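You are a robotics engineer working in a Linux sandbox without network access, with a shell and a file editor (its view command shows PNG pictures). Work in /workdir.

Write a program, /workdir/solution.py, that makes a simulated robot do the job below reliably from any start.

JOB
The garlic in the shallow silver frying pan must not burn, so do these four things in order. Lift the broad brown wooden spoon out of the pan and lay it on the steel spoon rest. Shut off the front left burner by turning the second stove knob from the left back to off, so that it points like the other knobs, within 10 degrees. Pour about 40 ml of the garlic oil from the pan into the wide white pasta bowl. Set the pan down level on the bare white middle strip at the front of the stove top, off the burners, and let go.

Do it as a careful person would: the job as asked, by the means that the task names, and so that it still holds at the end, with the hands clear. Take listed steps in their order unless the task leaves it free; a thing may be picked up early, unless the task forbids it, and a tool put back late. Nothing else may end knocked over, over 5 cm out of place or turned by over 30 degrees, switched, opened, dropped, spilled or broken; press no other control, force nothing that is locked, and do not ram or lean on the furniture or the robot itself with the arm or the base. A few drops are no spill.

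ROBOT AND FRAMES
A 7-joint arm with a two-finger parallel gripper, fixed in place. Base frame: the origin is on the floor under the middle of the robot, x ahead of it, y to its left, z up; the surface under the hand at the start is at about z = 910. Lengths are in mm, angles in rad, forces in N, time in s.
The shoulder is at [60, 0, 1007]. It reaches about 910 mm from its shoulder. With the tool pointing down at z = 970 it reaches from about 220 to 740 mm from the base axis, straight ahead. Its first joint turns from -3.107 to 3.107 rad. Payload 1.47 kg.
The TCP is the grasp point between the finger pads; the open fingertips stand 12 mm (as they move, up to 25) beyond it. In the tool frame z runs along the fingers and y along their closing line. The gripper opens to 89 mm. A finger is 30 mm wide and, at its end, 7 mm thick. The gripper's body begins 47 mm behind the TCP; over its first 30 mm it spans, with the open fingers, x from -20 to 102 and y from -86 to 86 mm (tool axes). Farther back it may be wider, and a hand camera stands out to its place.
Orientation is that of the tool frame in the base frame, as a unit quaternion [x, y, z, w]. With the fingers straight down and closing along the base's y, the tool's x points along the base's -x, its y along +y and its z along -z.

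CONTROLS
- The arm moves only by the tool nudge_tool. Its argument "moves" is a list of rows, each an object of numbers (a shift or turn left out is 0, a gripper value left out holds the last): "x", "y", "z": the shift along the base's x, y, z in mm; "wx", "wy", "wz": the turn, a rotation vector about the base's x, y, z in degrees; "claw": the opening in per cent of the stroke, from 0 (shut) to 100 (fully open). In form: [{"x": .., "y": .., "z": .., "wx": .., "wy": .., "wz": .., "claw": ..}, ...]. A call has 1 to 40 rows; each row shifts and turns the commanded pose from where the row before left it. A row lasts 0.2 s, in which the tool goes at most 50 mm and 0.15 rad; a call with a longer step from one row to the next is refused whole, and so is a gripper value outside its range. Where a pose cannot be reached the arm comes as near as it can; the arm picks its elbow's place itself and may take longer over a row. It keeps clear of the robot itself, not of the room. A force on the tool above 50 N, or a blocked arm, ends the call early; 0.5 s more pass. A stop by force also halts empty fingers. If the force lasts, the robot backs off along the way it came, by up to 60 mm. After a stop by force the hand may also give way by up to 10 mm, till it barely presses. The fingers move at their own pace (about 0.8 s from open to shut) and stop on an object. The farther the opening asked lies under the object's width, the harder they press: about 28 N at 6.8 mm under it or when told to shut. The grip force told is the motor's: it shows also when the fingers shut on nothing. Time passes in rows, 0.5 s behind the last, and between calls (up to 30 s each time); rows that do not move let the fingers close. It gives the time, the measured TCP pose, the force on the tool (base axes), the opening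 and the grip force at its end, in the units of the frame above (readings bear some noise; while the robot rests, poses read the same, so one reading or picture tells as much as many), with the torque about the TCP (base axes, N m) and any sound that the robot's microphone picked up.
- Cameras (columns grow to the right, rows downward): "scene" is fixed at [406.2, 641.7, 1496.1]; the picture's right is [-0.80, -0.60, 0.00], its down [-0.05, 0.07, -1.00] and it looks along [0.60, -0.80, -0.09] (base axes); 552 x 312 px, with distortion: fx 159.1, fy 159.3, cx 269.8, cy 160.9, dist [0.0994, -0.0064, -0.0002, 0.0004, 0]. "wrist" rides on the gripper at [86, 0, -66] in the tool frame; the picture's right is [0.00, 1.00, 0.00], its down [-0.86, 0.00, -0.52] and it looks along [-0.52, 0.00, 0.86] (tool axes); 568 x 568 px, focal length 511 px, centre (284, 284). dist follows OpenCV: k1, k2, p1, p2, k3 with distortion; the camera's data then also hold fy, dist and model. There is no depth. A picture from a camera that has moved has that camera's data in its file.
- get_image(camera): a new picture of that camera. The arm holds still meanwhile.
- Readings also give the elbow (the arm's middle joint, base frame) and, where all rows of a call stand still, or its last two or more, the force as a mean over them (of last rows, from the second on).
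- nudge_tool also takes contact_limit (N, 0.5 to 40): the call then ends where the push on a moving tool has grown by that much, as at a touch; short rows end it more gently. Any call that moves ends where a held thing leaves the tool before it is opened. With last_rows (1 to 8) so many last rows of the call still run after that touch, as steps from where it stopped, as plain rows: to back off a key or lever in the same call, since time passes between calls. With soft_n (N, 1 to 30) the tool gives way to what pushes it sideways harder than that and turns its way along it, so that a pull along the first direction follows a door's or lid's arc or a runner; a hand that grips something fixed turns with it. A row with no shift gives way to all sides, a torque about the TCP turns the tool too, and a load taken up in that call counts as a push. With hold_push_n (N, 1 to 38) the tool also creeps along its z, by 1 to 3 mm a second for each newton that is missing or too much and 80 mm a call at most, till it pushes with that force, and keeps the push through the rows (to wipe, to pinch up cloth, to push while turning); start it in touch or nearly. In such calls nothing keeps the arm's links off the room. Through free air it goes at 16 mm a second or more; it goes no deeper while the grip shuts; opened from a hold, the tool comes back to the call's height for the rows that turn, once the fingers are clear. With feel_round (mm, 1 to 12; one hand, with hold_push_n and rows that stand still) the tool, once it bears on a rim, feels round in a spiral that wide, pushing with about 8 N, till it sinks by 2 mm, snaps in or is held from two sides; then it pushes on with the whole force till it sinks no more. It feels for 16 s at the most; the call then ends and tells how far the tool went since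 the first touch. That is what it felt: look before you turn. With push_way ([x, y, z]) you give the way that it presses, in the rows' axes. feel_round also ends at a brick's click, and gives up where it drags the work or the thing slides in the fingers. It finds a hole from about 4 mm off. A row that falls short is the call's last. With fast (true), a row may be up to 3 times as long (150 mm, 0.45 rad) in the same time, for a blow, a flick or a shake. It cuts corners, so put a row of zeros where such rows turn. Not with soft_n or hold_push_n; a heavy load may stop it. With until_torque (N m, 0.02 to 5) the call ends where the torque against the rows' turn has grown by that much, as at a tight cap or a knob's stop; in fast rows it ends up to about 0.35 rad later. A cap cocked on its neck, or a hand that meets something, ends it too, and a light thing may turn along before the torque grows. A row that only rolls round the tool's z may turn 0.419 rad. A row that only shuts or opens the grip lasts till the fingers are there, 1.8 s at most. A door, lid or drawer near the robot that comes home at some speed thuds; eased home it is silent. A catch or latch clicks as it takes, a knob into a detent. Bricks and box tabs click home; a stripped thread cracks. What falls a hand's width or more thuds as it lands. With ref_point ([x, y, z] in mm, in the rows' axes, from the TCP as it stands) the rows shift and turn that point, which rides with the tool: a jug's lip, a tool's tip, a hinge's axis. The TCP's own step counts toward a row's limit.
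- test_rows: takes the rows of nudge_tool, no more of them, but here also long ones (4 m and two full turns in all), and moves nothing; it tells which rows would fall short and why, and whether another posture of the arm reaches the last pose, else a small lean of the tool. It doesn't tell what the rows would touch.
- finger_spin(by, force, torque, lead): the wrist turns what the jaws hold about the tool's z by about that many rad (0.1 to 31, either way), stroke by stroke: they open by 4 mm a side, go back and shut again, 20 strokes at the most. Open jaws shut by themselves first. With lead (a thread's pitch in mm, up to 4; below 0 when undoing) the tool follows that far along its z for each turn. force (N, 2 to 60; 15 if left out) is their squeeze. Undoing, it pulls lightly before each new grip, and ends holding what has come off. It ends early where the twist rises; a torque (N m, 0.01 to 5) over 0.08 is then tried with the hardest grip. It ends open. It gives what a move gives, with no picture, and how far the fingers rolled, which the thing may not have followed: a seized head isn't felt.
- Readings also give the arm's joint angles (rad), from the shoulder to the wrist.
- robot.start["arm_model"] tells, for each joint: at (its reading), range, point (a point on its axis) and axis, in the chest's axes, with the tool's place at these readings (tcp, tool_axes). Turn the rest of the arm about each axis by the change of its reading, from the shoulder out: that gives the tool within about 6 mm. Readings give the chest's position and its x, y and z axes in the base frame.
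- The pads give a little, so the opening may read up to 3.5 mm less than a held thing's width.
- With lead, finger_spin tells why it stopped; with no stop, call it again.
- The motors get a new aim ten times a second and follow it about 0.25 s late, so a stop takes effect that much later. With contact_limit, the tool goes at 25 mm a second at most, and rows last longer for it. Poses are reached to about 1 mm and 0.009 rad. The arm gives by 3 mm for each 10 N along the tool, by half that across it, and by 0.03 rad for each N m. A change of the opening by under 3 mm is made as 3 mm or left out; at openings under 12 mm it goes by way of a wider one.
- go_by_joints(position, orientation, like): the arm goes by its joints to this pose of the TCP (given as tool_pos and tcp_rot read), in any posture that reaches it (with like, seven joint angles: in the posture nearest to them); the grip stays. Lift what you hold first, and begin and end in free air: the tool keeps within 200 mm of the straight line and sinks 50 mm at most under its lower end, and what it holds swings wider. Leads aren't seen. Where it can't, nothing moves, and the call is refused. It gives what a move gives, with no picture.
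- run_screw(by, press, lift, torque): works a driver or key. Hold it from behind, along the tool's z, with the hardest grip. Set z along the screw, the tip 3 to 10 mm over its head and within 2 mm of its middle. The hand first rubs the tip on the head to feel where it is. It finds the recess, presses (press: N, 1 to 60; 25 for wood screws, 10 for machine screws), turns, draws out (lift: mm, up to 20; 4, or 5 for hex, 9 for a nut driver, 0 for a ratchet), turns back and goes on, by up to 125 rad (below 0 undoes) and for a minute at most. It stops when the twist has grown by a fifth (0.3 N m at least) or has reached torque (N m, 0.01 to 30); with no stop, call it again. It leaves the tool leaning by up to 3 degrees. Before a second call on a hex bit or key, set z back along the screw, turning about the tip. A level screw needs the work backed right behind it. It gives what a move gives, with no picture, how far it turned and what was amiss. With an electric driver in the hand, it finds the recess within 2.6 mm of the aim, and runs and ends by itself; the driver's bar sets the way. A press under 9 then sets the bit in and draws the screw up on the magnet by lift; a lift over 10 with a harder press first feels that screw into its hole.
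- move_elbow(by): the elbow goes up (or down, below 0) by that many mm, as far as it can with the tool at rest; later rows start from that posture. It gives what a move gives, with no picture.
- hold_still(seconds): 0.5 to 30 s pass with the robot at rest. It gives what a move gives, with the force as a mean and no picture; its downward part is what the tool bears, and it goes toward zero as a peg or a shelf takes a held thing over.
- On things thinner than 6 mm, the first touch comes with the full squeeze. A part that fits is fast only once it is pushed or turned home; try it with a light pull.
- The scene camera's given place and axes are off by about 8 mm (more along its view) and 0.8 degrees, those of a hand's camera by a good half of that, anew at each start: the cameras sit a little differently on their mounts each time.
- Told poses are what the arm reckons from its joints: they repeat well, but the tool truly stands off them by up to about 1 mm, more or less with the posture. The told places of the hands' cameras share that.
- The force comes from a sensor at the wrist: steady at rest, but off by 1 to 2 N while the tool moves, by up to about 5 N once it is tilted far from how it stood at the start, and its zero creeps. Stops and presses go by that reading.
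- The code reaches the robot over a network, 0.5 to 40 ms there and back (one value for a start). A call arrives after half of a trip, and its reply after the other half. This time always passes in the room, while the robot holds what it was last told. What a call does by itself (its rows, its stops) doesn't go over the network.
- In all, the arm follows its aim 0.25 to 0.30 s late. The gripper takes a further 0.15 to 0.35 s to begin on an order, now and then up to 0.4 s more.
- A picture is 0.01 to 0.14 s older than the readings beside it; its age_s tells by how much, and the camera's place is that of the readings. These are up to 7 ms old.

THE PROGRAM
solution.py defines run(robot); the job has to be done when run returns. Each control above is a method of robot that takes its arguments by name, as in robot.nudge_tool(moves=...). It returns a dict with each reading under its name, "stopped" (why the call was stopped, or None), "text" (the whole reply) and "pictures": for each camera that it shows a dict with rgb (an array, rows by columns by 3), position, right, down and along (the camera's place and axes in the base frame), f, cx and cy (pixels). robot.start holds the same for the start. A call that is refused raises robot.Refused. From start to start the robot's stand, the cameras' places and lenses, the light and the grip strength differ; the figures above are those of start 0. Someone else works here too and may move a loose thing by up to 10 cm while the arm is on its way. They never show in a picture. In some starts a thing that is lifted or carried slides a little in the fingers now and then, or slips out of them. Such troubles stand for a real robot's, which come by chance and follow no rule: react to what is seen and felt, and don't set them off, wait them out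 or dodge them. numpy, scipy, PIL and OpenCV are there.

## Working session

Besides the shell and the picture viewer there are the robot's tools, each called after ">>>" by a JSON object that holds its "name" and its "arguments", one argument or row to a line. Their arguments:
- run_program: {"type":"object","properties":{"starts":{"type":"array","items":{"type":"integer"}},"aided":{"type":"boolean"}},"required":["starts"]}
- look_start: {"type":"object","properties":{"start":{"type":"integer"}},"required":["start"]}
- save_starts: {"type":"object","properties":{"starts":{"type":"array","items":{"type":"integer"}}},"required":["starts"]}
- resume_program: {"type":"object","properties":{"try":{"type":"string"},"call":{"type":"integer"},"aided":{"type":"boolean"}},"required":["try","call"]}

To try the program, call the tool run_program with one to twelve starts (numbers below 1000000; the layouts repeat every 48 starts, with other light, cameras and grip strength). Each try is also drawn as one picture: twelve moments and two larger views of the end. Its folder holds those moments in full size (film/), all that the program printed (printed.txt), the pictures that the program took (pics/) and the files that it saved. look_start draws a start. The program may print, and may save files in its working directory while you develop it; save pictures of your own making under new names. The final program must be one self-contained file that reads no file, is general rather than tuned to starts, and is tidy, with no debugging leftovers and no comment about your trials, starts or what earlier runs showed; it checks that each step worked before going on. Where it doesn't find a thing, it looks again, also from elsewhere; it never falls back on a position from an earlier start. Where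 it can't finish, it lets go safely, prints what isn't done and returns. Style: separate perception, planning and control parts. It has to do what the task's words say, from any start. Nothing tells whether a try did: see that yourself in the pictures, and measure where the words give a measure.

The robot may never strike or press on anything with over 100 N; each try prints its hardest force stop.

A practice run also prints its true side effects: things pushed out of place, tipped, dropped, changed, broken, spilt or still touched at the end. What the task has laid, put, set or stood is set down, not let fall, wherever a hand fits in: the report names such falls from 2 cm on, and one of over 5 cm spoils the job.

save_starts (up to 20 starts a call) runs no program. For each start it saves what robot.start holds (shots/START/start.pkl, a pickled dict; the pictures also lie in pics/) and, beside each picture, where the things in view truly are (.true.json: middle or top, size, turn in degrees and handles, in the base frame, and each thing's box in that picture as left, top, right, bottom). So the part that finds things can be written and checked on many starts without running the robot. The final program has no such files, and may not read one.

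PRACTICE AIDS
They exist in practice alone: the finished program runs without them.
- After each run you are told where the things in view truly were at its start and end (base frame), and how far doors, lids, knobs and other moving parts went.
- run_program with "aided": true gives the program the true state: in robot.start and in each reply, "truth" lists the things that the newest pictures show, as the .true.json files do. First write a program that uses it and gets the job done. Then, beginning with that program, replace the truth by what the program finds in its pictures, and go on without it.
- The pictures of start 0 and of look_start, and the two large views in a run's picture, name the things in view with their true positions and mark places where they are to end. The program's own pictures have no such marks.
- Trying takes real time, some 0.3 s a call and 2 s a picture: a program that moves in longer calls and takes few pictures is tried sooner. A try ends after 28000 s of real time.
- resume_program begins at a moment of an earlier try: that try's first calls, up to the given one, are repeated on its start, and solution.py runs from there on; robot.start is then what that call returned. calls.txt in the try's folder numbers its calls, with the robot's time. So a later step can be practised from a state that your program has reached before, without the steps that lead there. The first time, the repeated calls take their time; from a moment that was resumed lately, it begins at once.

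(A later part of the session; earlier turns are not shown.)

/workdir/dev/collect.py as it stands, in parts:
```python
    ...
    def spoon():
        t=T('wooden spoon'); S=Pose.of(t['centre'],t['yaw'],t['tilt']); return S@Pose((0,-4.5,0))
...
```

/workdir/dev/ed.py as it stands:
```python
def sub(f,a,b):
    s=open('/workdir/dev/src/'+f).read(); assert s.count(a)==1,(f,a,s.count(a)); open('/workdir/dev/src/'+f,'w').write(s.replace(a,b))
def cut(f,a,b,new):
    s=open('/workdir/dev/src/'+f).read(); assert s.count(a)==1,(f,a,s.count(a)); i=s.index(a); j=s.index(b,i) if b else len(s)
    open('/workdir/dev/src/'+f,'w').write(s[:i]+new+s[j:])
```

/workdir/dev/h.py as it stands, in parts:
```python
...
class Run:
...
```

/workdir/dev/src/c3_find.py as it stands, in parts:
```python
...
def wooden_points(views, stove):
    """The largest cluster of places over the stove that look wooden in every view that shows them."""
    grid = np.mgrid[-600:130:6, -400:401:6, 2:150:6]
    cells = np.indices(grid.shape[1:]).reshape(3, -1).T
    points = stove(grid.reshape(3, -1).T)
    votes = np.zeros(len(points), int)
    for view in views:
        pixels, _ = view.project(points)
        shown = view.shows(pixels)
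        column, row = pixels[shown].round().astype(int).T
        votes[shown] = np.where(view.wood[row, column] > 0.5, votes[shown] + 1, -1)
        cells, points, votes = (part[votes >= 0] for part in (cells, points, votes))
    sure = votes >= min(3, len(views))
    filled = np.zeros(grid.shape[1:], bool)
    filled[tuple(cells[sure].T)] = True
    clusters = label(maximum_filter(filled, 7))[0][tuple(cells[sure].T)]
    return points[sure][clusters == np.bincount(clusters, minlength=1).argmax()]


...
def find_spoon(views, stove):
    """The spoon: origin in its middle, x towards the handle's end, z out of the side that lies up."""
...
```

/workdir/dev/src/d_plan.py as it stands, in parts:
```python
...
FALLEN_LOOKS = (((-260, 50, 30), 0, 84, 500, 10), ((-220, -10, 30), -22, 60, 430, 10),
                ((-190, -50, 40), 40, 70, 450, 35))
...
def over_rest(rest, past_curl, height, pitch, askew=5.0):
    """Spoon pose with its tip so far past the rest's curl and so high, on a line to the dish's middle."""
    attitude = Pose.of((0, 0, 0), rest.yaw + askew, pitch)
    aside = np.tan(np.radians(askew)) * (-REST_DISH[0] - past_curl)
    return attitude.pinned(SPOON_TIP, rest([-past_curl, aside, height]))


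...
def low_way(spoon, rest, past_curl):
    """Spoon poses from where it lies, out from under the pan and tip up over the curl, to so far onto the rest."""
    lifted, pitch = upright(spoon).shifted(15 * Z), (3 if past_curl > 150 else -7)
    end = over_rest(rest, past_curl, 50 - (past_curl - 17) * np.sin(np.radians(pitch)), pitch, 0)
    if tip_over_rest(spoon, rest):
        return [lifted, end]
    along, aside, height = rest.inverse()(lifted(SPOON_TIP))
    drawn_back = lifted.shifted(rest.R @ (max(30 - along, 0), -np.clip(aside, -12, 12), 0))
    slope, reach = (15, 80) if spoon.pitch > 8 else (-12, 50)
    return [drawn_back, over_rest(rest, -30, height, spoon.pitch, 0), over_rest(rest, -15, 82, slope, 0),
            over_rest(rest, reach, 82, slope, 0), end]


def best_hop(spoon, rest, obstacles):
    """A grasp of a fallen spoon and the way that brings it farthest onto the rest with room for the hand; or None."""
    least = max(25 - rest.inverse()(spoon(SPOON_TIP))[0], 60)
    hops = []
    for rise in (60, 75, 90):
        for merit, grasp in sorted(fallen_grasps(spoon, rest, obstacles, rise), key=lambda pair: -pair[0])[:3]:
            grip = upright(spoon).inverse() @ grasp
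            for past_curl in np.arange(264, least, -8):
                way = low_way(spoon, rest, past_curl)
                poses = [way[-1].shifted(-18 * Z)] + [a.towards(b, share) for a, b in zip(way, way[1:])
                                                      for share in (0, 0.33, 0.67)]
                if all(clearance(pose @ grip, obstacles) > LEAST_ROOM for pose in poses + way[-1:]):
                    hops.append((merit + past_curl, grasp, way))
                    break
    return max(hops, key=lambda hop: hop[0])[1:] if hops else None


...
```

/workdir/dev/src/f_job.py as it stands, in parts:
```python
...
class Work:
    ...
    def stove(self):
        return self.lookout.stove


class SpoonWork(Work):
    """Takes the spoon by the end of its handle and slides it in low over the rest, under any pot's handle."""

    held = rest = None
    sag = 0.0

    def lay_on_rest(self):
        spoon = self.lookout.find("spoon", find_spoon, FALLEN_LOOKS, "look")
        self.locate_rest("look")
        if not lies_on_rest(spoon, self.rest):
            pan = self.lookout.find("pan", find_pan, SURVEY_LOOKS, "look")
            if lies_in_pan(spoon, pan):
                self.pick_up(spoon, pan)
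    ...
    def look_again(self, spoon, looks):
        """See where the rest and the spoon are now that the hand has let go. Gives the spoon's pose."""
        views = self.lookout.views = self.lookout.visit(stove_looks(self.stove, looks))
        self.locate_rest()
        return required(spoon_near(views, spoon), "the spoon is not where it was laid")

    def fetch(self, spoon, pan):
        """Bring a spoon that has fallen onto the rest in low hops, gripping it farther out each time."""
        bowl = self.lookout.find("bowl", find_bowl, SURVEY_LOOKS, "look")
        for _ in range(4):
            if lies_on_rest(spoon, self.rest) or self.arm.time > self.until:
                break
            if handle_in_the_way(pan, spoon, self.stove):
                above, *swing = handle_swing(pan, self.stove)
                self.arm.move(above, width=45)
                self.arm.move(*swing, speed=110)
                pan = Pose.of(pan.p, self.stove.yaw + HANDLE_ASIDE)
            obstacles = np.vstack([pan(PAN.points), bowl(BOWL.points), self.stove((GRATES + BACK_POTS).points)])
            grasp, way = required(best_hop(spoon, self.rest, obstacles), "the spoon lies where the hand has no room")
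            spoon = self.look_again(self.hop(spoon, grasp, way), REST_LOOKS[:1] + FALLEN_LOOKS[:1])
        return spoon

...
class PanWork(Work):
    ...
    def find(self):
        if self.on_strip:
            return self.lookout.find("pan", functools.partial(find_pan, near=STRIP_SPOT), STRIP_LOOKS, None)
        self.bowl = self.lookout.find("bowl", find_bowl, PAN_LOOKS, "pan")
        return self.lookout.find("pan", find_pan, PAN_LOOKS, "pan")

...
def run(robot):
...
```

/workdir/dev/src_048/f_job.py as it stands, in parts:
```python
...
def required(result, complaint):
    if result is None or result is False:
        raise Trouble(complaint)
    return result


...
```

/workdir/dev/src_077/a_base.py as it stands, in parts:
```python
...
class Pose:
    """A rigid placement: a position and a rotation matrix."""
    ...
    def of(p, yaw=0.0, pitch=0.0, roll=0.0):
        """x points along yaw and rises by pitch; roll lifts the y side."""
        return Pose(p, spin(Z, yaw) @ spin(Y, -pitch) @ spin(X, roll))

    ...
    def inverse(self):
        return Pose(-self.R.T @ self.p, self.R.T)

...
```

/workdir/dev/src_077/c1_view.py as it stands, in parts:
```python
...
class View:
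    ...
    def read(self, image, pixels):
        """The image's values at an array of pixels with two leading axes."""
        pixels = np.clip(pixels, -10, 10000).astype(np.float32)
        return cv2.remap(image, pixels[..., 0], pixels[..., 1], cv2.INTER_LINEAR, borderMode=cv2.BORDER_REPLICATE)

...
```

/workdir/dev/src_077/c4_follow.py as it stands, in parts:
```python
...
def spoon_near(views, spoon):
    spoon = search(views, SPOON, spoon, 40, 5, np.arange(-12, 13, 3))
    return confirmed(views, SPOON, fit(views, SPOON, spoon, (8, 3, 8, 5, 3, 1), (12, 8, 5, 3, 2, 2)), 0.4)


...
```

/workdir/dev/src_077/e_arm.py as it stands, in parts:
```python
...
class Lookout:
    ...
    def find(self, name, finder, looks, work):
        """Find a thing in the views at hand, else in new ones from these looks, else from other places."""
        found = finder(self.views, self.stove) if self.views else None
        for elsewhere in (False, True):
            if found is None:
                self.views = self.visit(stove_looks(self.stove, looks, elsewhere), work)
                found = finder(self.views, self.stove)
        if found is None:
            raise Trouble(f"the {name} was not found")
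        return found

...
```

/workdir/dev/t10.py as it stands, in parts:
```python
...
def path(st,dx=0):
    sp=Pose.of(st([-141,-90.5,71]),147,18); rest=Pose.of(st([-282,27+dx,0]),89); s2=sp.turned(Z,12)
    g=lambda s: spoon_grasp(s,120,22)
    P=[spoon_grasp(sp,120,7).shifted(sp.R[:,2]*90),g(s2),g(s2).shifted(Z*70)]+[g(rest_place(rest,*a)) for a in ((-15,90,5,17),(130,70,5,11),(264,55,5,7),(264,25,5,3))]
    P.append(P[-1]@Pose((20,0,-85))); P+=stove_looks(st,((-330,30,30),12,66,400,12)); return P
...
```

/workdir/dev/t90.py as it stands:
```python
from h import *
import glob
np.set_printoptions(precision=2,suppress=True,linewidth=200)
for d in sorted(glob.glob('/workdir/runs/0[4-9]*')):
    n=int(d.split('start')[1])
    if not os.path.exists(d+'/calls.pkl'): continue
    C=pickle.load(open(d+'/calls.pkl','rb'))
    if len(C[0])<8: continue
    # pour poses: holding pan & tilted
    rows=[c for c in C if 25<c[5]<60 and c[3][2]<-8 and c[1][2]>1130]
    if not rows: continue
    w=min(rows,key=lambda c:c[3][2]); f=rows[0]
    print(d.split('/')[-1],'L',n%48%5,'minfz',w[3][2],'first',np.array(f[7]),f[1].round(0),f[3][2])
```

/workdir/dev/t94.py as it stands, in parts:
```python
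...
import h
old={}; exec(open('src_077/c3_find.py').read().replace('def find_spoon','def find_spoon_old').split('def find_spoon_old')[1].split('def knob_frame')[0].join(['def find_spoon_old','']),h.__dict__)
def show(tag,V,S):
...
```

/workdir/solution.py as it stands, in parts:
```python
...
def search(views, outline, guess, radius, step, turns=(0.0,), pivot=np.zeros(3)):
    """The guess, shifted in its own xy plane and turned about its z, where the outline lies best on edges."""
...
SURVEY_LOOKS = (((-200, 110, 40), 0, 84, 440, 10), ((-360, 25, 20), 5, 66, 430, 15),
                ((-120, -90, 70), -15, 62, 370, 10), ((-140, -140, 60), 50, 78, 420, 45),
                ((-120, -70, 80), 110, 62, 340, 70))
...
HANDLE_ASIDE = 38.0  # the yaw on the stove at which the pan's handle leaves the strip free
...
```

View /workdir/runs/081_start144/film.png

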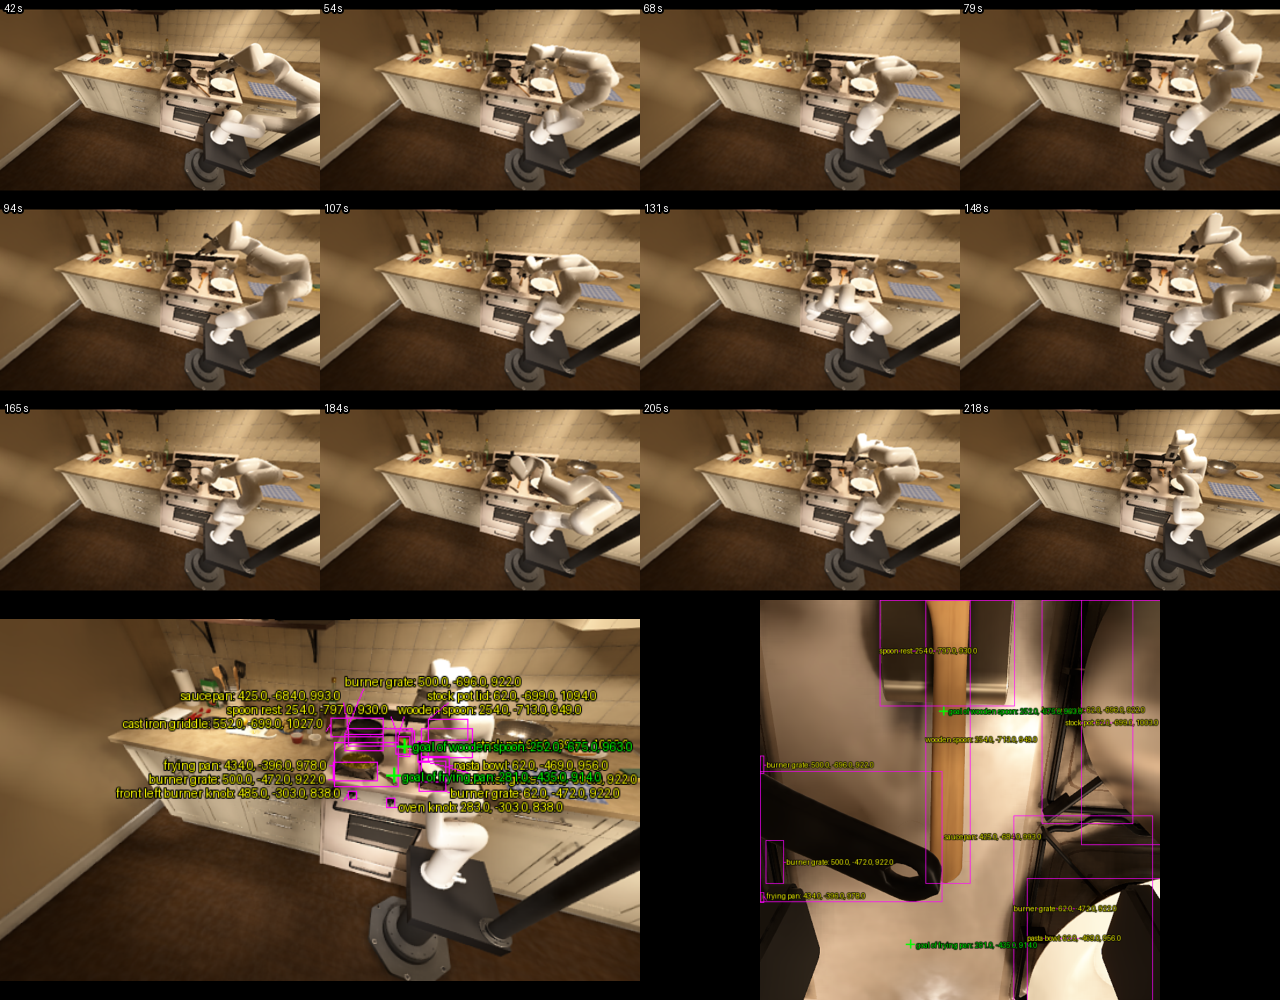

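```bash
cd /workdir/dev; python3 - <<'E'
from ed import *
cut('d_plan.py','''    slope, reach = (15, 80)''','\n\n\ndef best_hop','''    lined_up = [drawn_back, over_rest(rest, -30, height, spoon.pitch, 0)]
    if 45 < spoon.lean < 135:  # a spoon that stands on edge is first let go in the open, to lie flat
        return lined_up
    slope, reach = (15, 80) if spoon.pitch > 8 else (-12, 50)
    return lined_up + [over_rest(rest, -15, 82, slope, 0), over_rest(rest, reach, 82, slope, 0), end]''')
sub('f_job.py','''        return required(spoon_near(views, spoon), "the spoon is not where it was laid")''','''        return spoon_near(views, spoon) or self.lookout.find("spoon", find_spoon, FALLEN_LOOKS, None)''')
sub('e_arm.py','''        found = finder(self.views, self.stove) if self.views else None''','''        found = finder(self.views, self.stove) if len(self.views) >= min(2, len(looks)) else None''')
E
grep -n "lookout.find(\|lookout.views\|self.views" src/*.py
```

```text
src/e_arm.py:125:        self.views = []
src/e_arm.py:162:                self.seat, self.stove, self.views = seat, stove, views[len(scans):]
src/e_arm.py:169:        found = finder(self.views, self.stove) if len(self.views) >= min(2, len(looks)) else None
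src/e_arm.py:172:                self.views = self.visit(stove_looks(self.stove, looks, elsewhere), work)
src/e_arm.py:173:                found = finder(self.views, self.stove)
src/e_arm.py:180:        self.views = []
src/f_job.py:23:        spoon = self.lookout.find("spoon", find_spoon, FALLEN_LOOKS, "look")
src/f_job.py:26:            pan = self.lookout.find("pan", find_pan, SURVEY_LOOKS, "look")
src/f_job.py:37:        self.rest = self.lookout.find("spoon rest", functools.partial(find_rest, last_seen=self.rest), REST_LOOKS, work)
src/f_job.py:41:        views = self.lookout.views = self.lookout.visit(stove_looks(self.stove, looks))
src/f_job.py:43:        return spoon_near(views, spoon) or self.lookout.find("spoon", find_spoon, FALLEN_LOOKS, None)
src/f_job.py:47:        bowl = self.lookout.find("bowl", find_bowl, SURVEY_LOOKS, "look")
src/f_job.py:173:        place = self.lookout.find("second knob", find_second_knob, KNOB_LOOKS, "knob")
src/f_job.py:238:            return self.lookout.find("pan", functools.partial(find_pan, near=STRIP_SPOT), STRIP_LOOKS, None)
src/f_job.py:239:        self.bowl = self.lookout.find("bowl", find_bowl, PAN_LOOKS, "pan")
src/f_job.py:240:        return self.lookout.find("pan", find_pan, PAN_LOOKS, "pan")
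```

```bash
cd /workdir/dev; python3 - <<'E'
from ed import *
sub('e_arm.py','''if len(self.views) >= min(2, len(looks)) else None''','''if self.views else None''')
sub('c3_find.py','sure = votes >= min(3, len(views))','sure = votes >= np.clip(len(views), 2, 3)')
E
python3 - <<'E'
import sys; sys.path.insert(0,'/workdir/dev')
from h import *
R=Run('080_start144'); S=Pose.of((281,-307,914),90)
print(find_spoon(R.v[3:4],S)); sp=find_spoon(R.v[3:5],S); print(S.inverse()(sp.p),sp.yaw,sp.lean)
E
python3 build.py cont3 log
```

```text
None
[-281.5   48.1   52.2] 72.05621923239772 174.02134384613905
1606 lines
```

>>> {"name": "resume_program", "arguments": {
  "try": "078_start144",
  "call": 32,
  "aided": true
}}

```text
start 144: the program ran to its end; ended at 311 s after 175 calls; force stops 0; side effects: none; picture: runs/082_start144/film.png
truly, at the start (base frame, mm): wooden spoon middle [369.0, -452.0, 985.0], turned 147.0 degrees; spoon rest middle [252.0, -711.0, 930.0], turned -91.0 degrees; front left burner knob middle [485.0, -303.0, 838.0], turned to 90.0 degrees (shut 0.0, open 165.0); frying pan middle [408.0, -429.0, 978.0], turned 152.0 degrees; pasta bowl middle [62.0, -469.0, 956.0], turned 180.0 degrees; stove middle strip top [281.0, -435.0, 914.0], turned 180.0 degrees; burner grate middle [62.0, -472.0, 922.0], turned 180.0 degrees; stock pot lid middle [62.0, -699.0, 1094.0], turned -90.0 degrees; front right burner knob middle [81.0, -303.0, 838.0], turned to 0.0 degrees (shut 0.0, open 165.0); stock pot middle [62.0, -699.0, 1003.0], turned -90.0 degrees; burner grate middle [62.0, -696.0, 922.0], turned 0.0 degrees
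truly, at the end (base frame, mm): wooden spoon middle [250.0, -689.0, 945.0], turned 95.0 degrees; spoon rest middle [252.0, -711.0, 930.0], turned -91.0 degrees; front left burner knob middle [485.0, -303.0, 838.0], turned to -0.0 degrees (shut 0.0, open 165.0); frying pan middle [226.0, -328.0, 958.0], turned 121.0 degrees; pasta bowl middle [62.0, -469.0, 956.0], turned 180.0 degrees; stove middle strip top [281.0, -435.0, 914.0], turned 180.0 degrees; oven knob middle [283.0, -303.0, 838.0], turned to 0.0 degrees (shut 0.0, open 265.0)
truly, parts that move: front left burner knob turns from 0 (shut) to 165 (open) degrees: 90 at the start, -0 to 90 on the way, -0 at the end; front right burner knob turns from 0 (shut) to 165 (open) degrees: 0 at the start, 0 to 0 on the way, 0 at the end; oven knob turns from 0 (shut) to 265 (open) degrees: 0 at the start, 0 to 0 on the way, 0 at the end; back right burner knob turns from 0 (shut) to 165 (open) degrees: 0 at the start, 0 to 0 on the way, 0 at the end; back left burner knob turns from 0 (shut) to 165 (open) degrees: 0 at the start, 0 to 0 on the way, 0 at the end; oven door turns from 0 (shut) to 88 (open) degrees: -0 at the start, -0 to -0 on the way, -0 at the end
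Trouble: the fingers missed the spoon
Trouble: the spoon is not on its rest
Done: the knob points -1 degrees from off
Done: the spoon lies on its rest
Done: the bowl holds about 41 ml
Done: the pan stands on the strip
```

```bash
cd /workdir/dev; python3 t90.py | tail -3; cut -c1-150 ../runs/082_start144/log.txt | grep  "spoon\|STOP\|oil\|NO" | head -40
```

```text
078_start145 L 1 minfz -11.5 first [-0.38 -0.85 -0.18  2.59 -1.34  2.18  0.45] [   4. -271. 1183.] -10.7
078_start146 L 2 minfz -11.2 first [-0.25 -0.84  0.14  2.57 -0.99  2.45  0.68] [  44. -163. 1187.] -11.2
082_start144 L 0 minfz -11.2 first [-0.27 -1.02  0.11  2.67 -1.09  2.45  0.55] [  -0. -167. 1183.] -11.0
49.9 #2 find_spoon SPOON 0.64/0.45 441 OK [ 264.9 -410.6  937.4] 131.9 -6.0 69.2 w 88.8 fz 0.5
67.0 STOP stopped in row 3: the force on the tool changed by as much as was aske [ 0.3  0.  -0.1]
75.2 #4 spoon_near SPOON 0.24/0.40 204 NO [ 254.6 -405.7  939.7] 84.3 5.4 70.1 w 88.8 fz -0.1
75.2 #4 find_spoon SPOON 0.75/0.45 203 OK [ 239.  -416.6  978.4] 74.3 15.7 156.7 w 88.8 fz -0.1
95.2 #7 find_spoon SPOON 0.81/0.45 440 OK [ 238.7 -408.7  922. ] 75.1 0.9 175.6 w 88.8 fz 0.4
116.0 #14 find_knob KNOB 0.74/0.40 64 OK [ 484.3 -307.6  838.6] -0.3 0.9 90.0 w 88.8 fz 0.0
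118.1 #15 knob_still_at KNOB 0.75/0.40 128 OK [ 484.2 -307.   838.8] -0.3 1.0 90.0 w 26.9 fz -0.7
127.1 STOP stopped in row 19: the torque grew by the amount asked; the commanded  [ 0.   1.2 -0.2]
130.1 #16 find_knob KNOB 0.66/0.40 64 OK [ 484.6 -307.4  839. ] 179.7 88.5 90.0 w 31.7 fz -0.2
140.4 #19 find_spoon SPOON 0.80/0.45 441 OK [ 238.3 -408.9  921.3] 75.1 0.3 176.4 w 88.8 fz 0.2
159.2 STOP stopped in row 5: the force on the tool changed by as much as was aske [ 0.5 -0.2  1.1]
166.1 STOP stopped in row 6: the force on the tool changed by as much as was aske [-0.1  0.2 -0.4]
174.3 #26 spoon_near SPOON 0.77/0.40 324 OK [ 249.7 -588.5  955.5] 87.0 1.6 175.3 w 88.8 fz 0.0
184.4 STOP stopped in row 6: the force on the tool changed by as much as was aske [ 0.3 -0.4  1.5]
192.4 #28 spoon_near SPOON 0.76/0.40 328 OK [ 247.5 -675.8  952.4] 88.3 2.0 175.9 w 88.8 fz 0.0
224.2 oil_in_bowl 0.0 []
253.9 oil_in_bowl 26.1 []
284.2 oil_in_bowl 41.1 []
294.6 STOP stopped in row 3: the force on the tool changed by as much as was aske [ 0.4  0.6 -7.6]
```

```bash
cd /workdir/dev; python3 - <<'E'
from ed import *
sub('c3_find.py','sure = votes >= np.clip(len(views), 2, 3)','sure = votes >= 3')
sub('c3_find.py','that look wooden in every view that shows them."""','that look wooden in all views that show them, three at least."""')
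sub('f_job.py','held = rest = None\n    sag','held = rest = swung_pan = None\n    sag')
sub('f_job.py','''pan = self.lookout.find("pan", find_pan, SURVEY_LOOKS, "look")''','''pan = self.swung_pan or self.lookout.find("pan", find_pan, SURVEY_LOOKS, "look")''')
sub('f_job.py','''pan = Pose.of(pan.p, self.stove.yaw + HANDLE_ASIDE)''','''pan = self.swung_pan = Pose.of(pan.p, self.stove.yaw + HANDLE_ASIDE)''')
E
python3 build.py; awk 'length>120{print FILENAME": "FNR": "length}' ../solution.py; python3 -m pyflakes ../solution.py 2>&1 | head; python3 - <<'E'
import ast,re
s=open('/workdir/solution.py').read(); t=ast.parse(s)
names=[]
for n in ast.walk(t):
    if isinstance(n,(ast.FunctionDef,ast.ClassDef)): names.append(n.name)
for n in t.body:
    if isinstance(n,ast.Assign):
        for x in ast.walk(n.targets[0]):
            if isinstance(x,ast.Name): names.append(x.id)
for n in set(names):
    if len(re.findall(r'\b'+n+r'\b',s))<2: print('unused',n)
print([l for l in s.splitlines() if re.search(r'start|trial|run[s ]|earlier|open\(',l)])
E
cat src/c1_view.py src/c25_cal.py
```

```text
1560 lines
python3.13: No module named pyflakes
unused __add__
unused __matmul__
unused __call__
['    def ring(radius, height, spacing=6.0, start=0.0, end=360.0, roundness=0.0, contrast=0):', '        count = round(np.radians(end - start) * radius / spacing)', '        angles = np.radians(start + (np.arange(count) + 0.5) * (end - start) / count)', '        self.note(robot.start)', '        bearing = brightest_bearing(self.robot.start["pictures"]["scene"])']
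# ======================================================================== perception: pictures

class View:
    """One wrist picture, with the places of the camera and the hand."""

    def __init__(self, picture, tool, jaw_width, seat):
        self.picture, self.tool, self.jaw_width = picture, tool, jaw_width
        self.rgb = np.ascontiguousarray(picture["rgb"], np.uint8)
        self.told = Pose(picture["position"], np.column_stack([picture[k] for k in ("right", "down", "along")]))
        self.camera = self.told @ seat
        self.focal = picture["f"]
        self.centre = np.array([picture["cx"], picture["cy"]]) - 0.5
        self.smooth = cv2.GaussianBlur(self.rgb.astype(np.float32), (0, 0), 0.8)
        self.clear = self.beside_fingers()

    def beside_fingers(self):
        """Mask of the pixels that the fingers leave free."""
        tip = 25 - 13 * (self.jaw_width / JAW_STROKE) ** 2.5
        profile = ((-1.0, 0), (8, 0), (19, -13), (34, -55), (-1.0, -55))
        clear = np.full(self.rgb.shape[:2], 255, np.uint8)
        for side in (-1, 1):
            hull = [(x, side * (self.jaw_width / 2 + y), tip + z) for x in (-15, 16) for y, z in profile]
            outline = cv2.convexHull(self.project(self.tool(hull))[0].round().astype(np.int32))
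            cv2.fillConvexPoly(clear, outline, 0)
            cv2.polylines(clear, [outline], True, 0, 10)
        return clear

    def project(self, points):
        """Pixels and depths of points given in the base frame."""
        local = (points - self.camera.p) @ self.camera.R
        depth = np.maximum(local[..., 2], 1.0)
        return self.centre + self.focal * local[..., :2] / depth[..., None], depth

    def rays(self, pixels):
        local = np.column_stack([(pixels - self.centre) / self.focal, np.ones(len(pixels))])
        return local @ self.camera.R.T / np.linalg.norm(local, axis=1)[:, None]

    def shows(self, pixels, border=2.0):
        size = np.array(self.rgb.shape[1::-1])
        inside = ((pixels > border) & (pixels < size - 1 - border)).all(-1)
        column, row = np.moveaxis(np.clip(pixels, 0, size - 1).astype(int), -1, 0)
        return inside & (self.clear[row, column] > 0)

    def read(self, image, pixels):
        """The image's values at an array of pixels with two leading axes."""
        pixels = np.clip(pixels, -10, 10000).astype(np.float32)
        return cv2.remap(image, pixels[..., 0], pixels[..., 1], cv2.INTER_LINEAR, borderMode=cv2.BORDER_REPLICATE)

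    def flatten(self, image, plane, xs, ys):
        """The image laid onto a grid in a plane (rows along y), and where it is valid."""
        grid = np.stack(np.meshgrid(xs, ys, [0.0]), -1)[:, :, 0]
        pixels, _ = self.project(plane(grid))
        return self.read(image, pixels), self.shows(pixels)

    def painted(self, shares):
        """This view with a map of shares, 0 to 1, in place of its picture."""
        twin = copy.copy(self)
        twin.smooth = np.dstack([20 + 200 * shares] * 3).astype(np.float32)
        return twin

    def without_wood(self):
        """This view with the wooden pixels, and those next to them, left out."""
        wooden = 255 * (self.wood > 0.5).astype(np.uint8)
        twin = copy.copy(self)
        twin.clear = self.clear & ~cv2.dilate(wooden, np.ones((7, 7), np.uint8))
        vars(twin).pop("edges", None)
        return twin

    def tint(self):
        """Against the picture's own white, in logarithms: red over green, green over blue, and lightness."""
        shade = np.log(self.smooth + 14)
        samples = shade[::4, ::4][self.smooth[::4, ::4].max(2) < 250]
        whites = samples[samples[:, 1] >= np.percentile(samples[:, 1], 80)]
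        red, green, blue = np.moveaxis(shade - np.median(whites, axis=0), 2, 0)
        return red - green, green - blue, green

    def wood(self):
        redness, yellowness, light = self.tint
        redness = redness + 0.25 * (self.smooth[..., 0] > 250)  # redder than a clipped pixel can show
        margins = yellowness - 0.17 + 0.19 * light, redness - yellowness + 0.27, (light + 1.8) / 3
        return np.clip(0.5 + np.minimum.reduce(margins) / 0.16, 0, 1)

    def oil(self):
        redness, yellowness, _ = self.tint
        return np.clip(0.5 + np.minimum(yellowness - 0.4, yellowness - redness - 0.3) / 0.16, 0, 1)

    def edges(self):
        """Blurred edge directions: two channels that ignore which side is lighter, two that point to it."""
        grey = np.log(self.smooth.mean(2) + 30)
        across, down = (cv2.Sobel(grey, cv2.CV_32F, *order) / 8 for order in ((1, 0), (0, 1)))
        steepness = np.hypot(across, down) + 1e-6
        across, down = across / steepness, down / steepness
        crest = np.maximum(steepness - cv2.GaussianBlur(steepness, (0, 0), 2.5), 0)
        weight = np.tanh(crest / 0.025) * (self.clear > 0)
        field = np.dstack([across ** 2 - down ** 2, 2 * across * down, across, down]) * weight[..., None]
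        field = cv2.GaussianBlur(field, (0, 0), 3.5)
        field[[0, -1]] = field[:, [0, -1]] = 0
        return field


# ======================================================================== perception: the camera's seat on the hand

def shared_points(views):
    """For pairs of views that look the same way: the pixels of the spots that both show."""
    features = []
    for view in views:
        grey = (255 * np.sqrt(cv2.cvtColor(view.rgb, cv2.COLOR_RGB2GRAY) / 255)).astype(np.uint8)
        spots, marks = cv2.SIFT_create(900, contrastThreshold=0.015).detectAndCompute(grey, view.clear)
        if len(spots) > 2:
            features.append((view, np.array([spot.pt for spot in spots]) - 0.25, marks))
    pairs = []
    for (a, in_a, marks_a), (b, in_b, marks_b) in itertools.combinations(features, 2):
        if a.told.gap_to(b.told)[0] > 30 and a.told.R[:, 2] @ b.told.R[:, 2] > 0.65:
            good = [best for best, second in cv2.BFMatcher().knnMatch(marks_a, marks_b, k=2)
                    if best.distance < 0.75 * second.distance]
            pairs.append((a, b, in_a[[m.queryIdx for m in good]], in_b[[m.trainIdx for m in good]]))
    return pairs


def ray_misses(a, b, in_a, in_b):
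    """By how many pixels the rays of matched spots pass each other."""
    base = unit(b.camera.p - a.camera.p)
    from_a, from_b = np.cross(a.rays(in_a), base), np.cross(b.rays(in_b), base)
    return a.focal * (from_a * b.rays(in_b)).sum(1) / np.sqrt((from_a ** 2 + from_b ** 2).sum(1))


def camera_seat(views):
    """How the camera really sits: shifted so that the open fingers fit, turned so that the views agree."""
    pairs = shared_points(views)
    first = views[0]
    brightest = dict(first.picture, rgb=np.max([view.rgb for view in views], axis=0))
    fingers = View(brightest, first.tool, first.jaw_width, Pose())
    fingers.clear[:] = 255
    pivot = CAMERA_MOUNT.inverse()(np.zeros(3))

    def seat(shift, turn):
        pose = Pose(R=Rotation.from_rotvec(turn / 1000).as_matrix()).pinned(pivot, pivot + shift)
        for view in views + [fingers]:
            view.camera = view.told @ pose
        return pose

    def misses(turn, shift, pairs):
        seat(shift, turn)
        return np.concatenate([ray_misses(*pair) for pair in pairs] + [turn / 20])

    shift, turn = np.zeros(3), np.zeros(3)
    guesses = [first.tool.shifted(first.told.R @ (right, down, 0))
               for right in range(-12, 13, 4) for down in (-8, 0, 8)]
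    for bound, reaches in ((16.0, (32, 20, 10, 5, 3)), (4.0, (8, 4, 2)), (2.0, (4, 2))):
        seen = best_fit([fingers], FINGERS, guesses, (12, 12, 12, 1, 0, 0), reaches)
        guesses = [first.tool]
        shift = shift - (seen.p - first.tool.p) @ first.told.R
        seat(shift, turn)
        near = [np.abs(ray_misses(*pair)) < bound for pair in pairs]
        kept = [(a, b, in_a[keep], in_b[keep]) for (a, b, in_a, in_b), keep in zip(pairs, near)]
        turn = least_squares(misses, turn, args=(shift, kept), loss="cauchy", f_scale=bound / 6).x
    return seat(shift, turn)
```

```bash
cd /workdir/dev; cp ../solution.py candidate_083.py; cp -r src src_083
```

```text
(no output)
```

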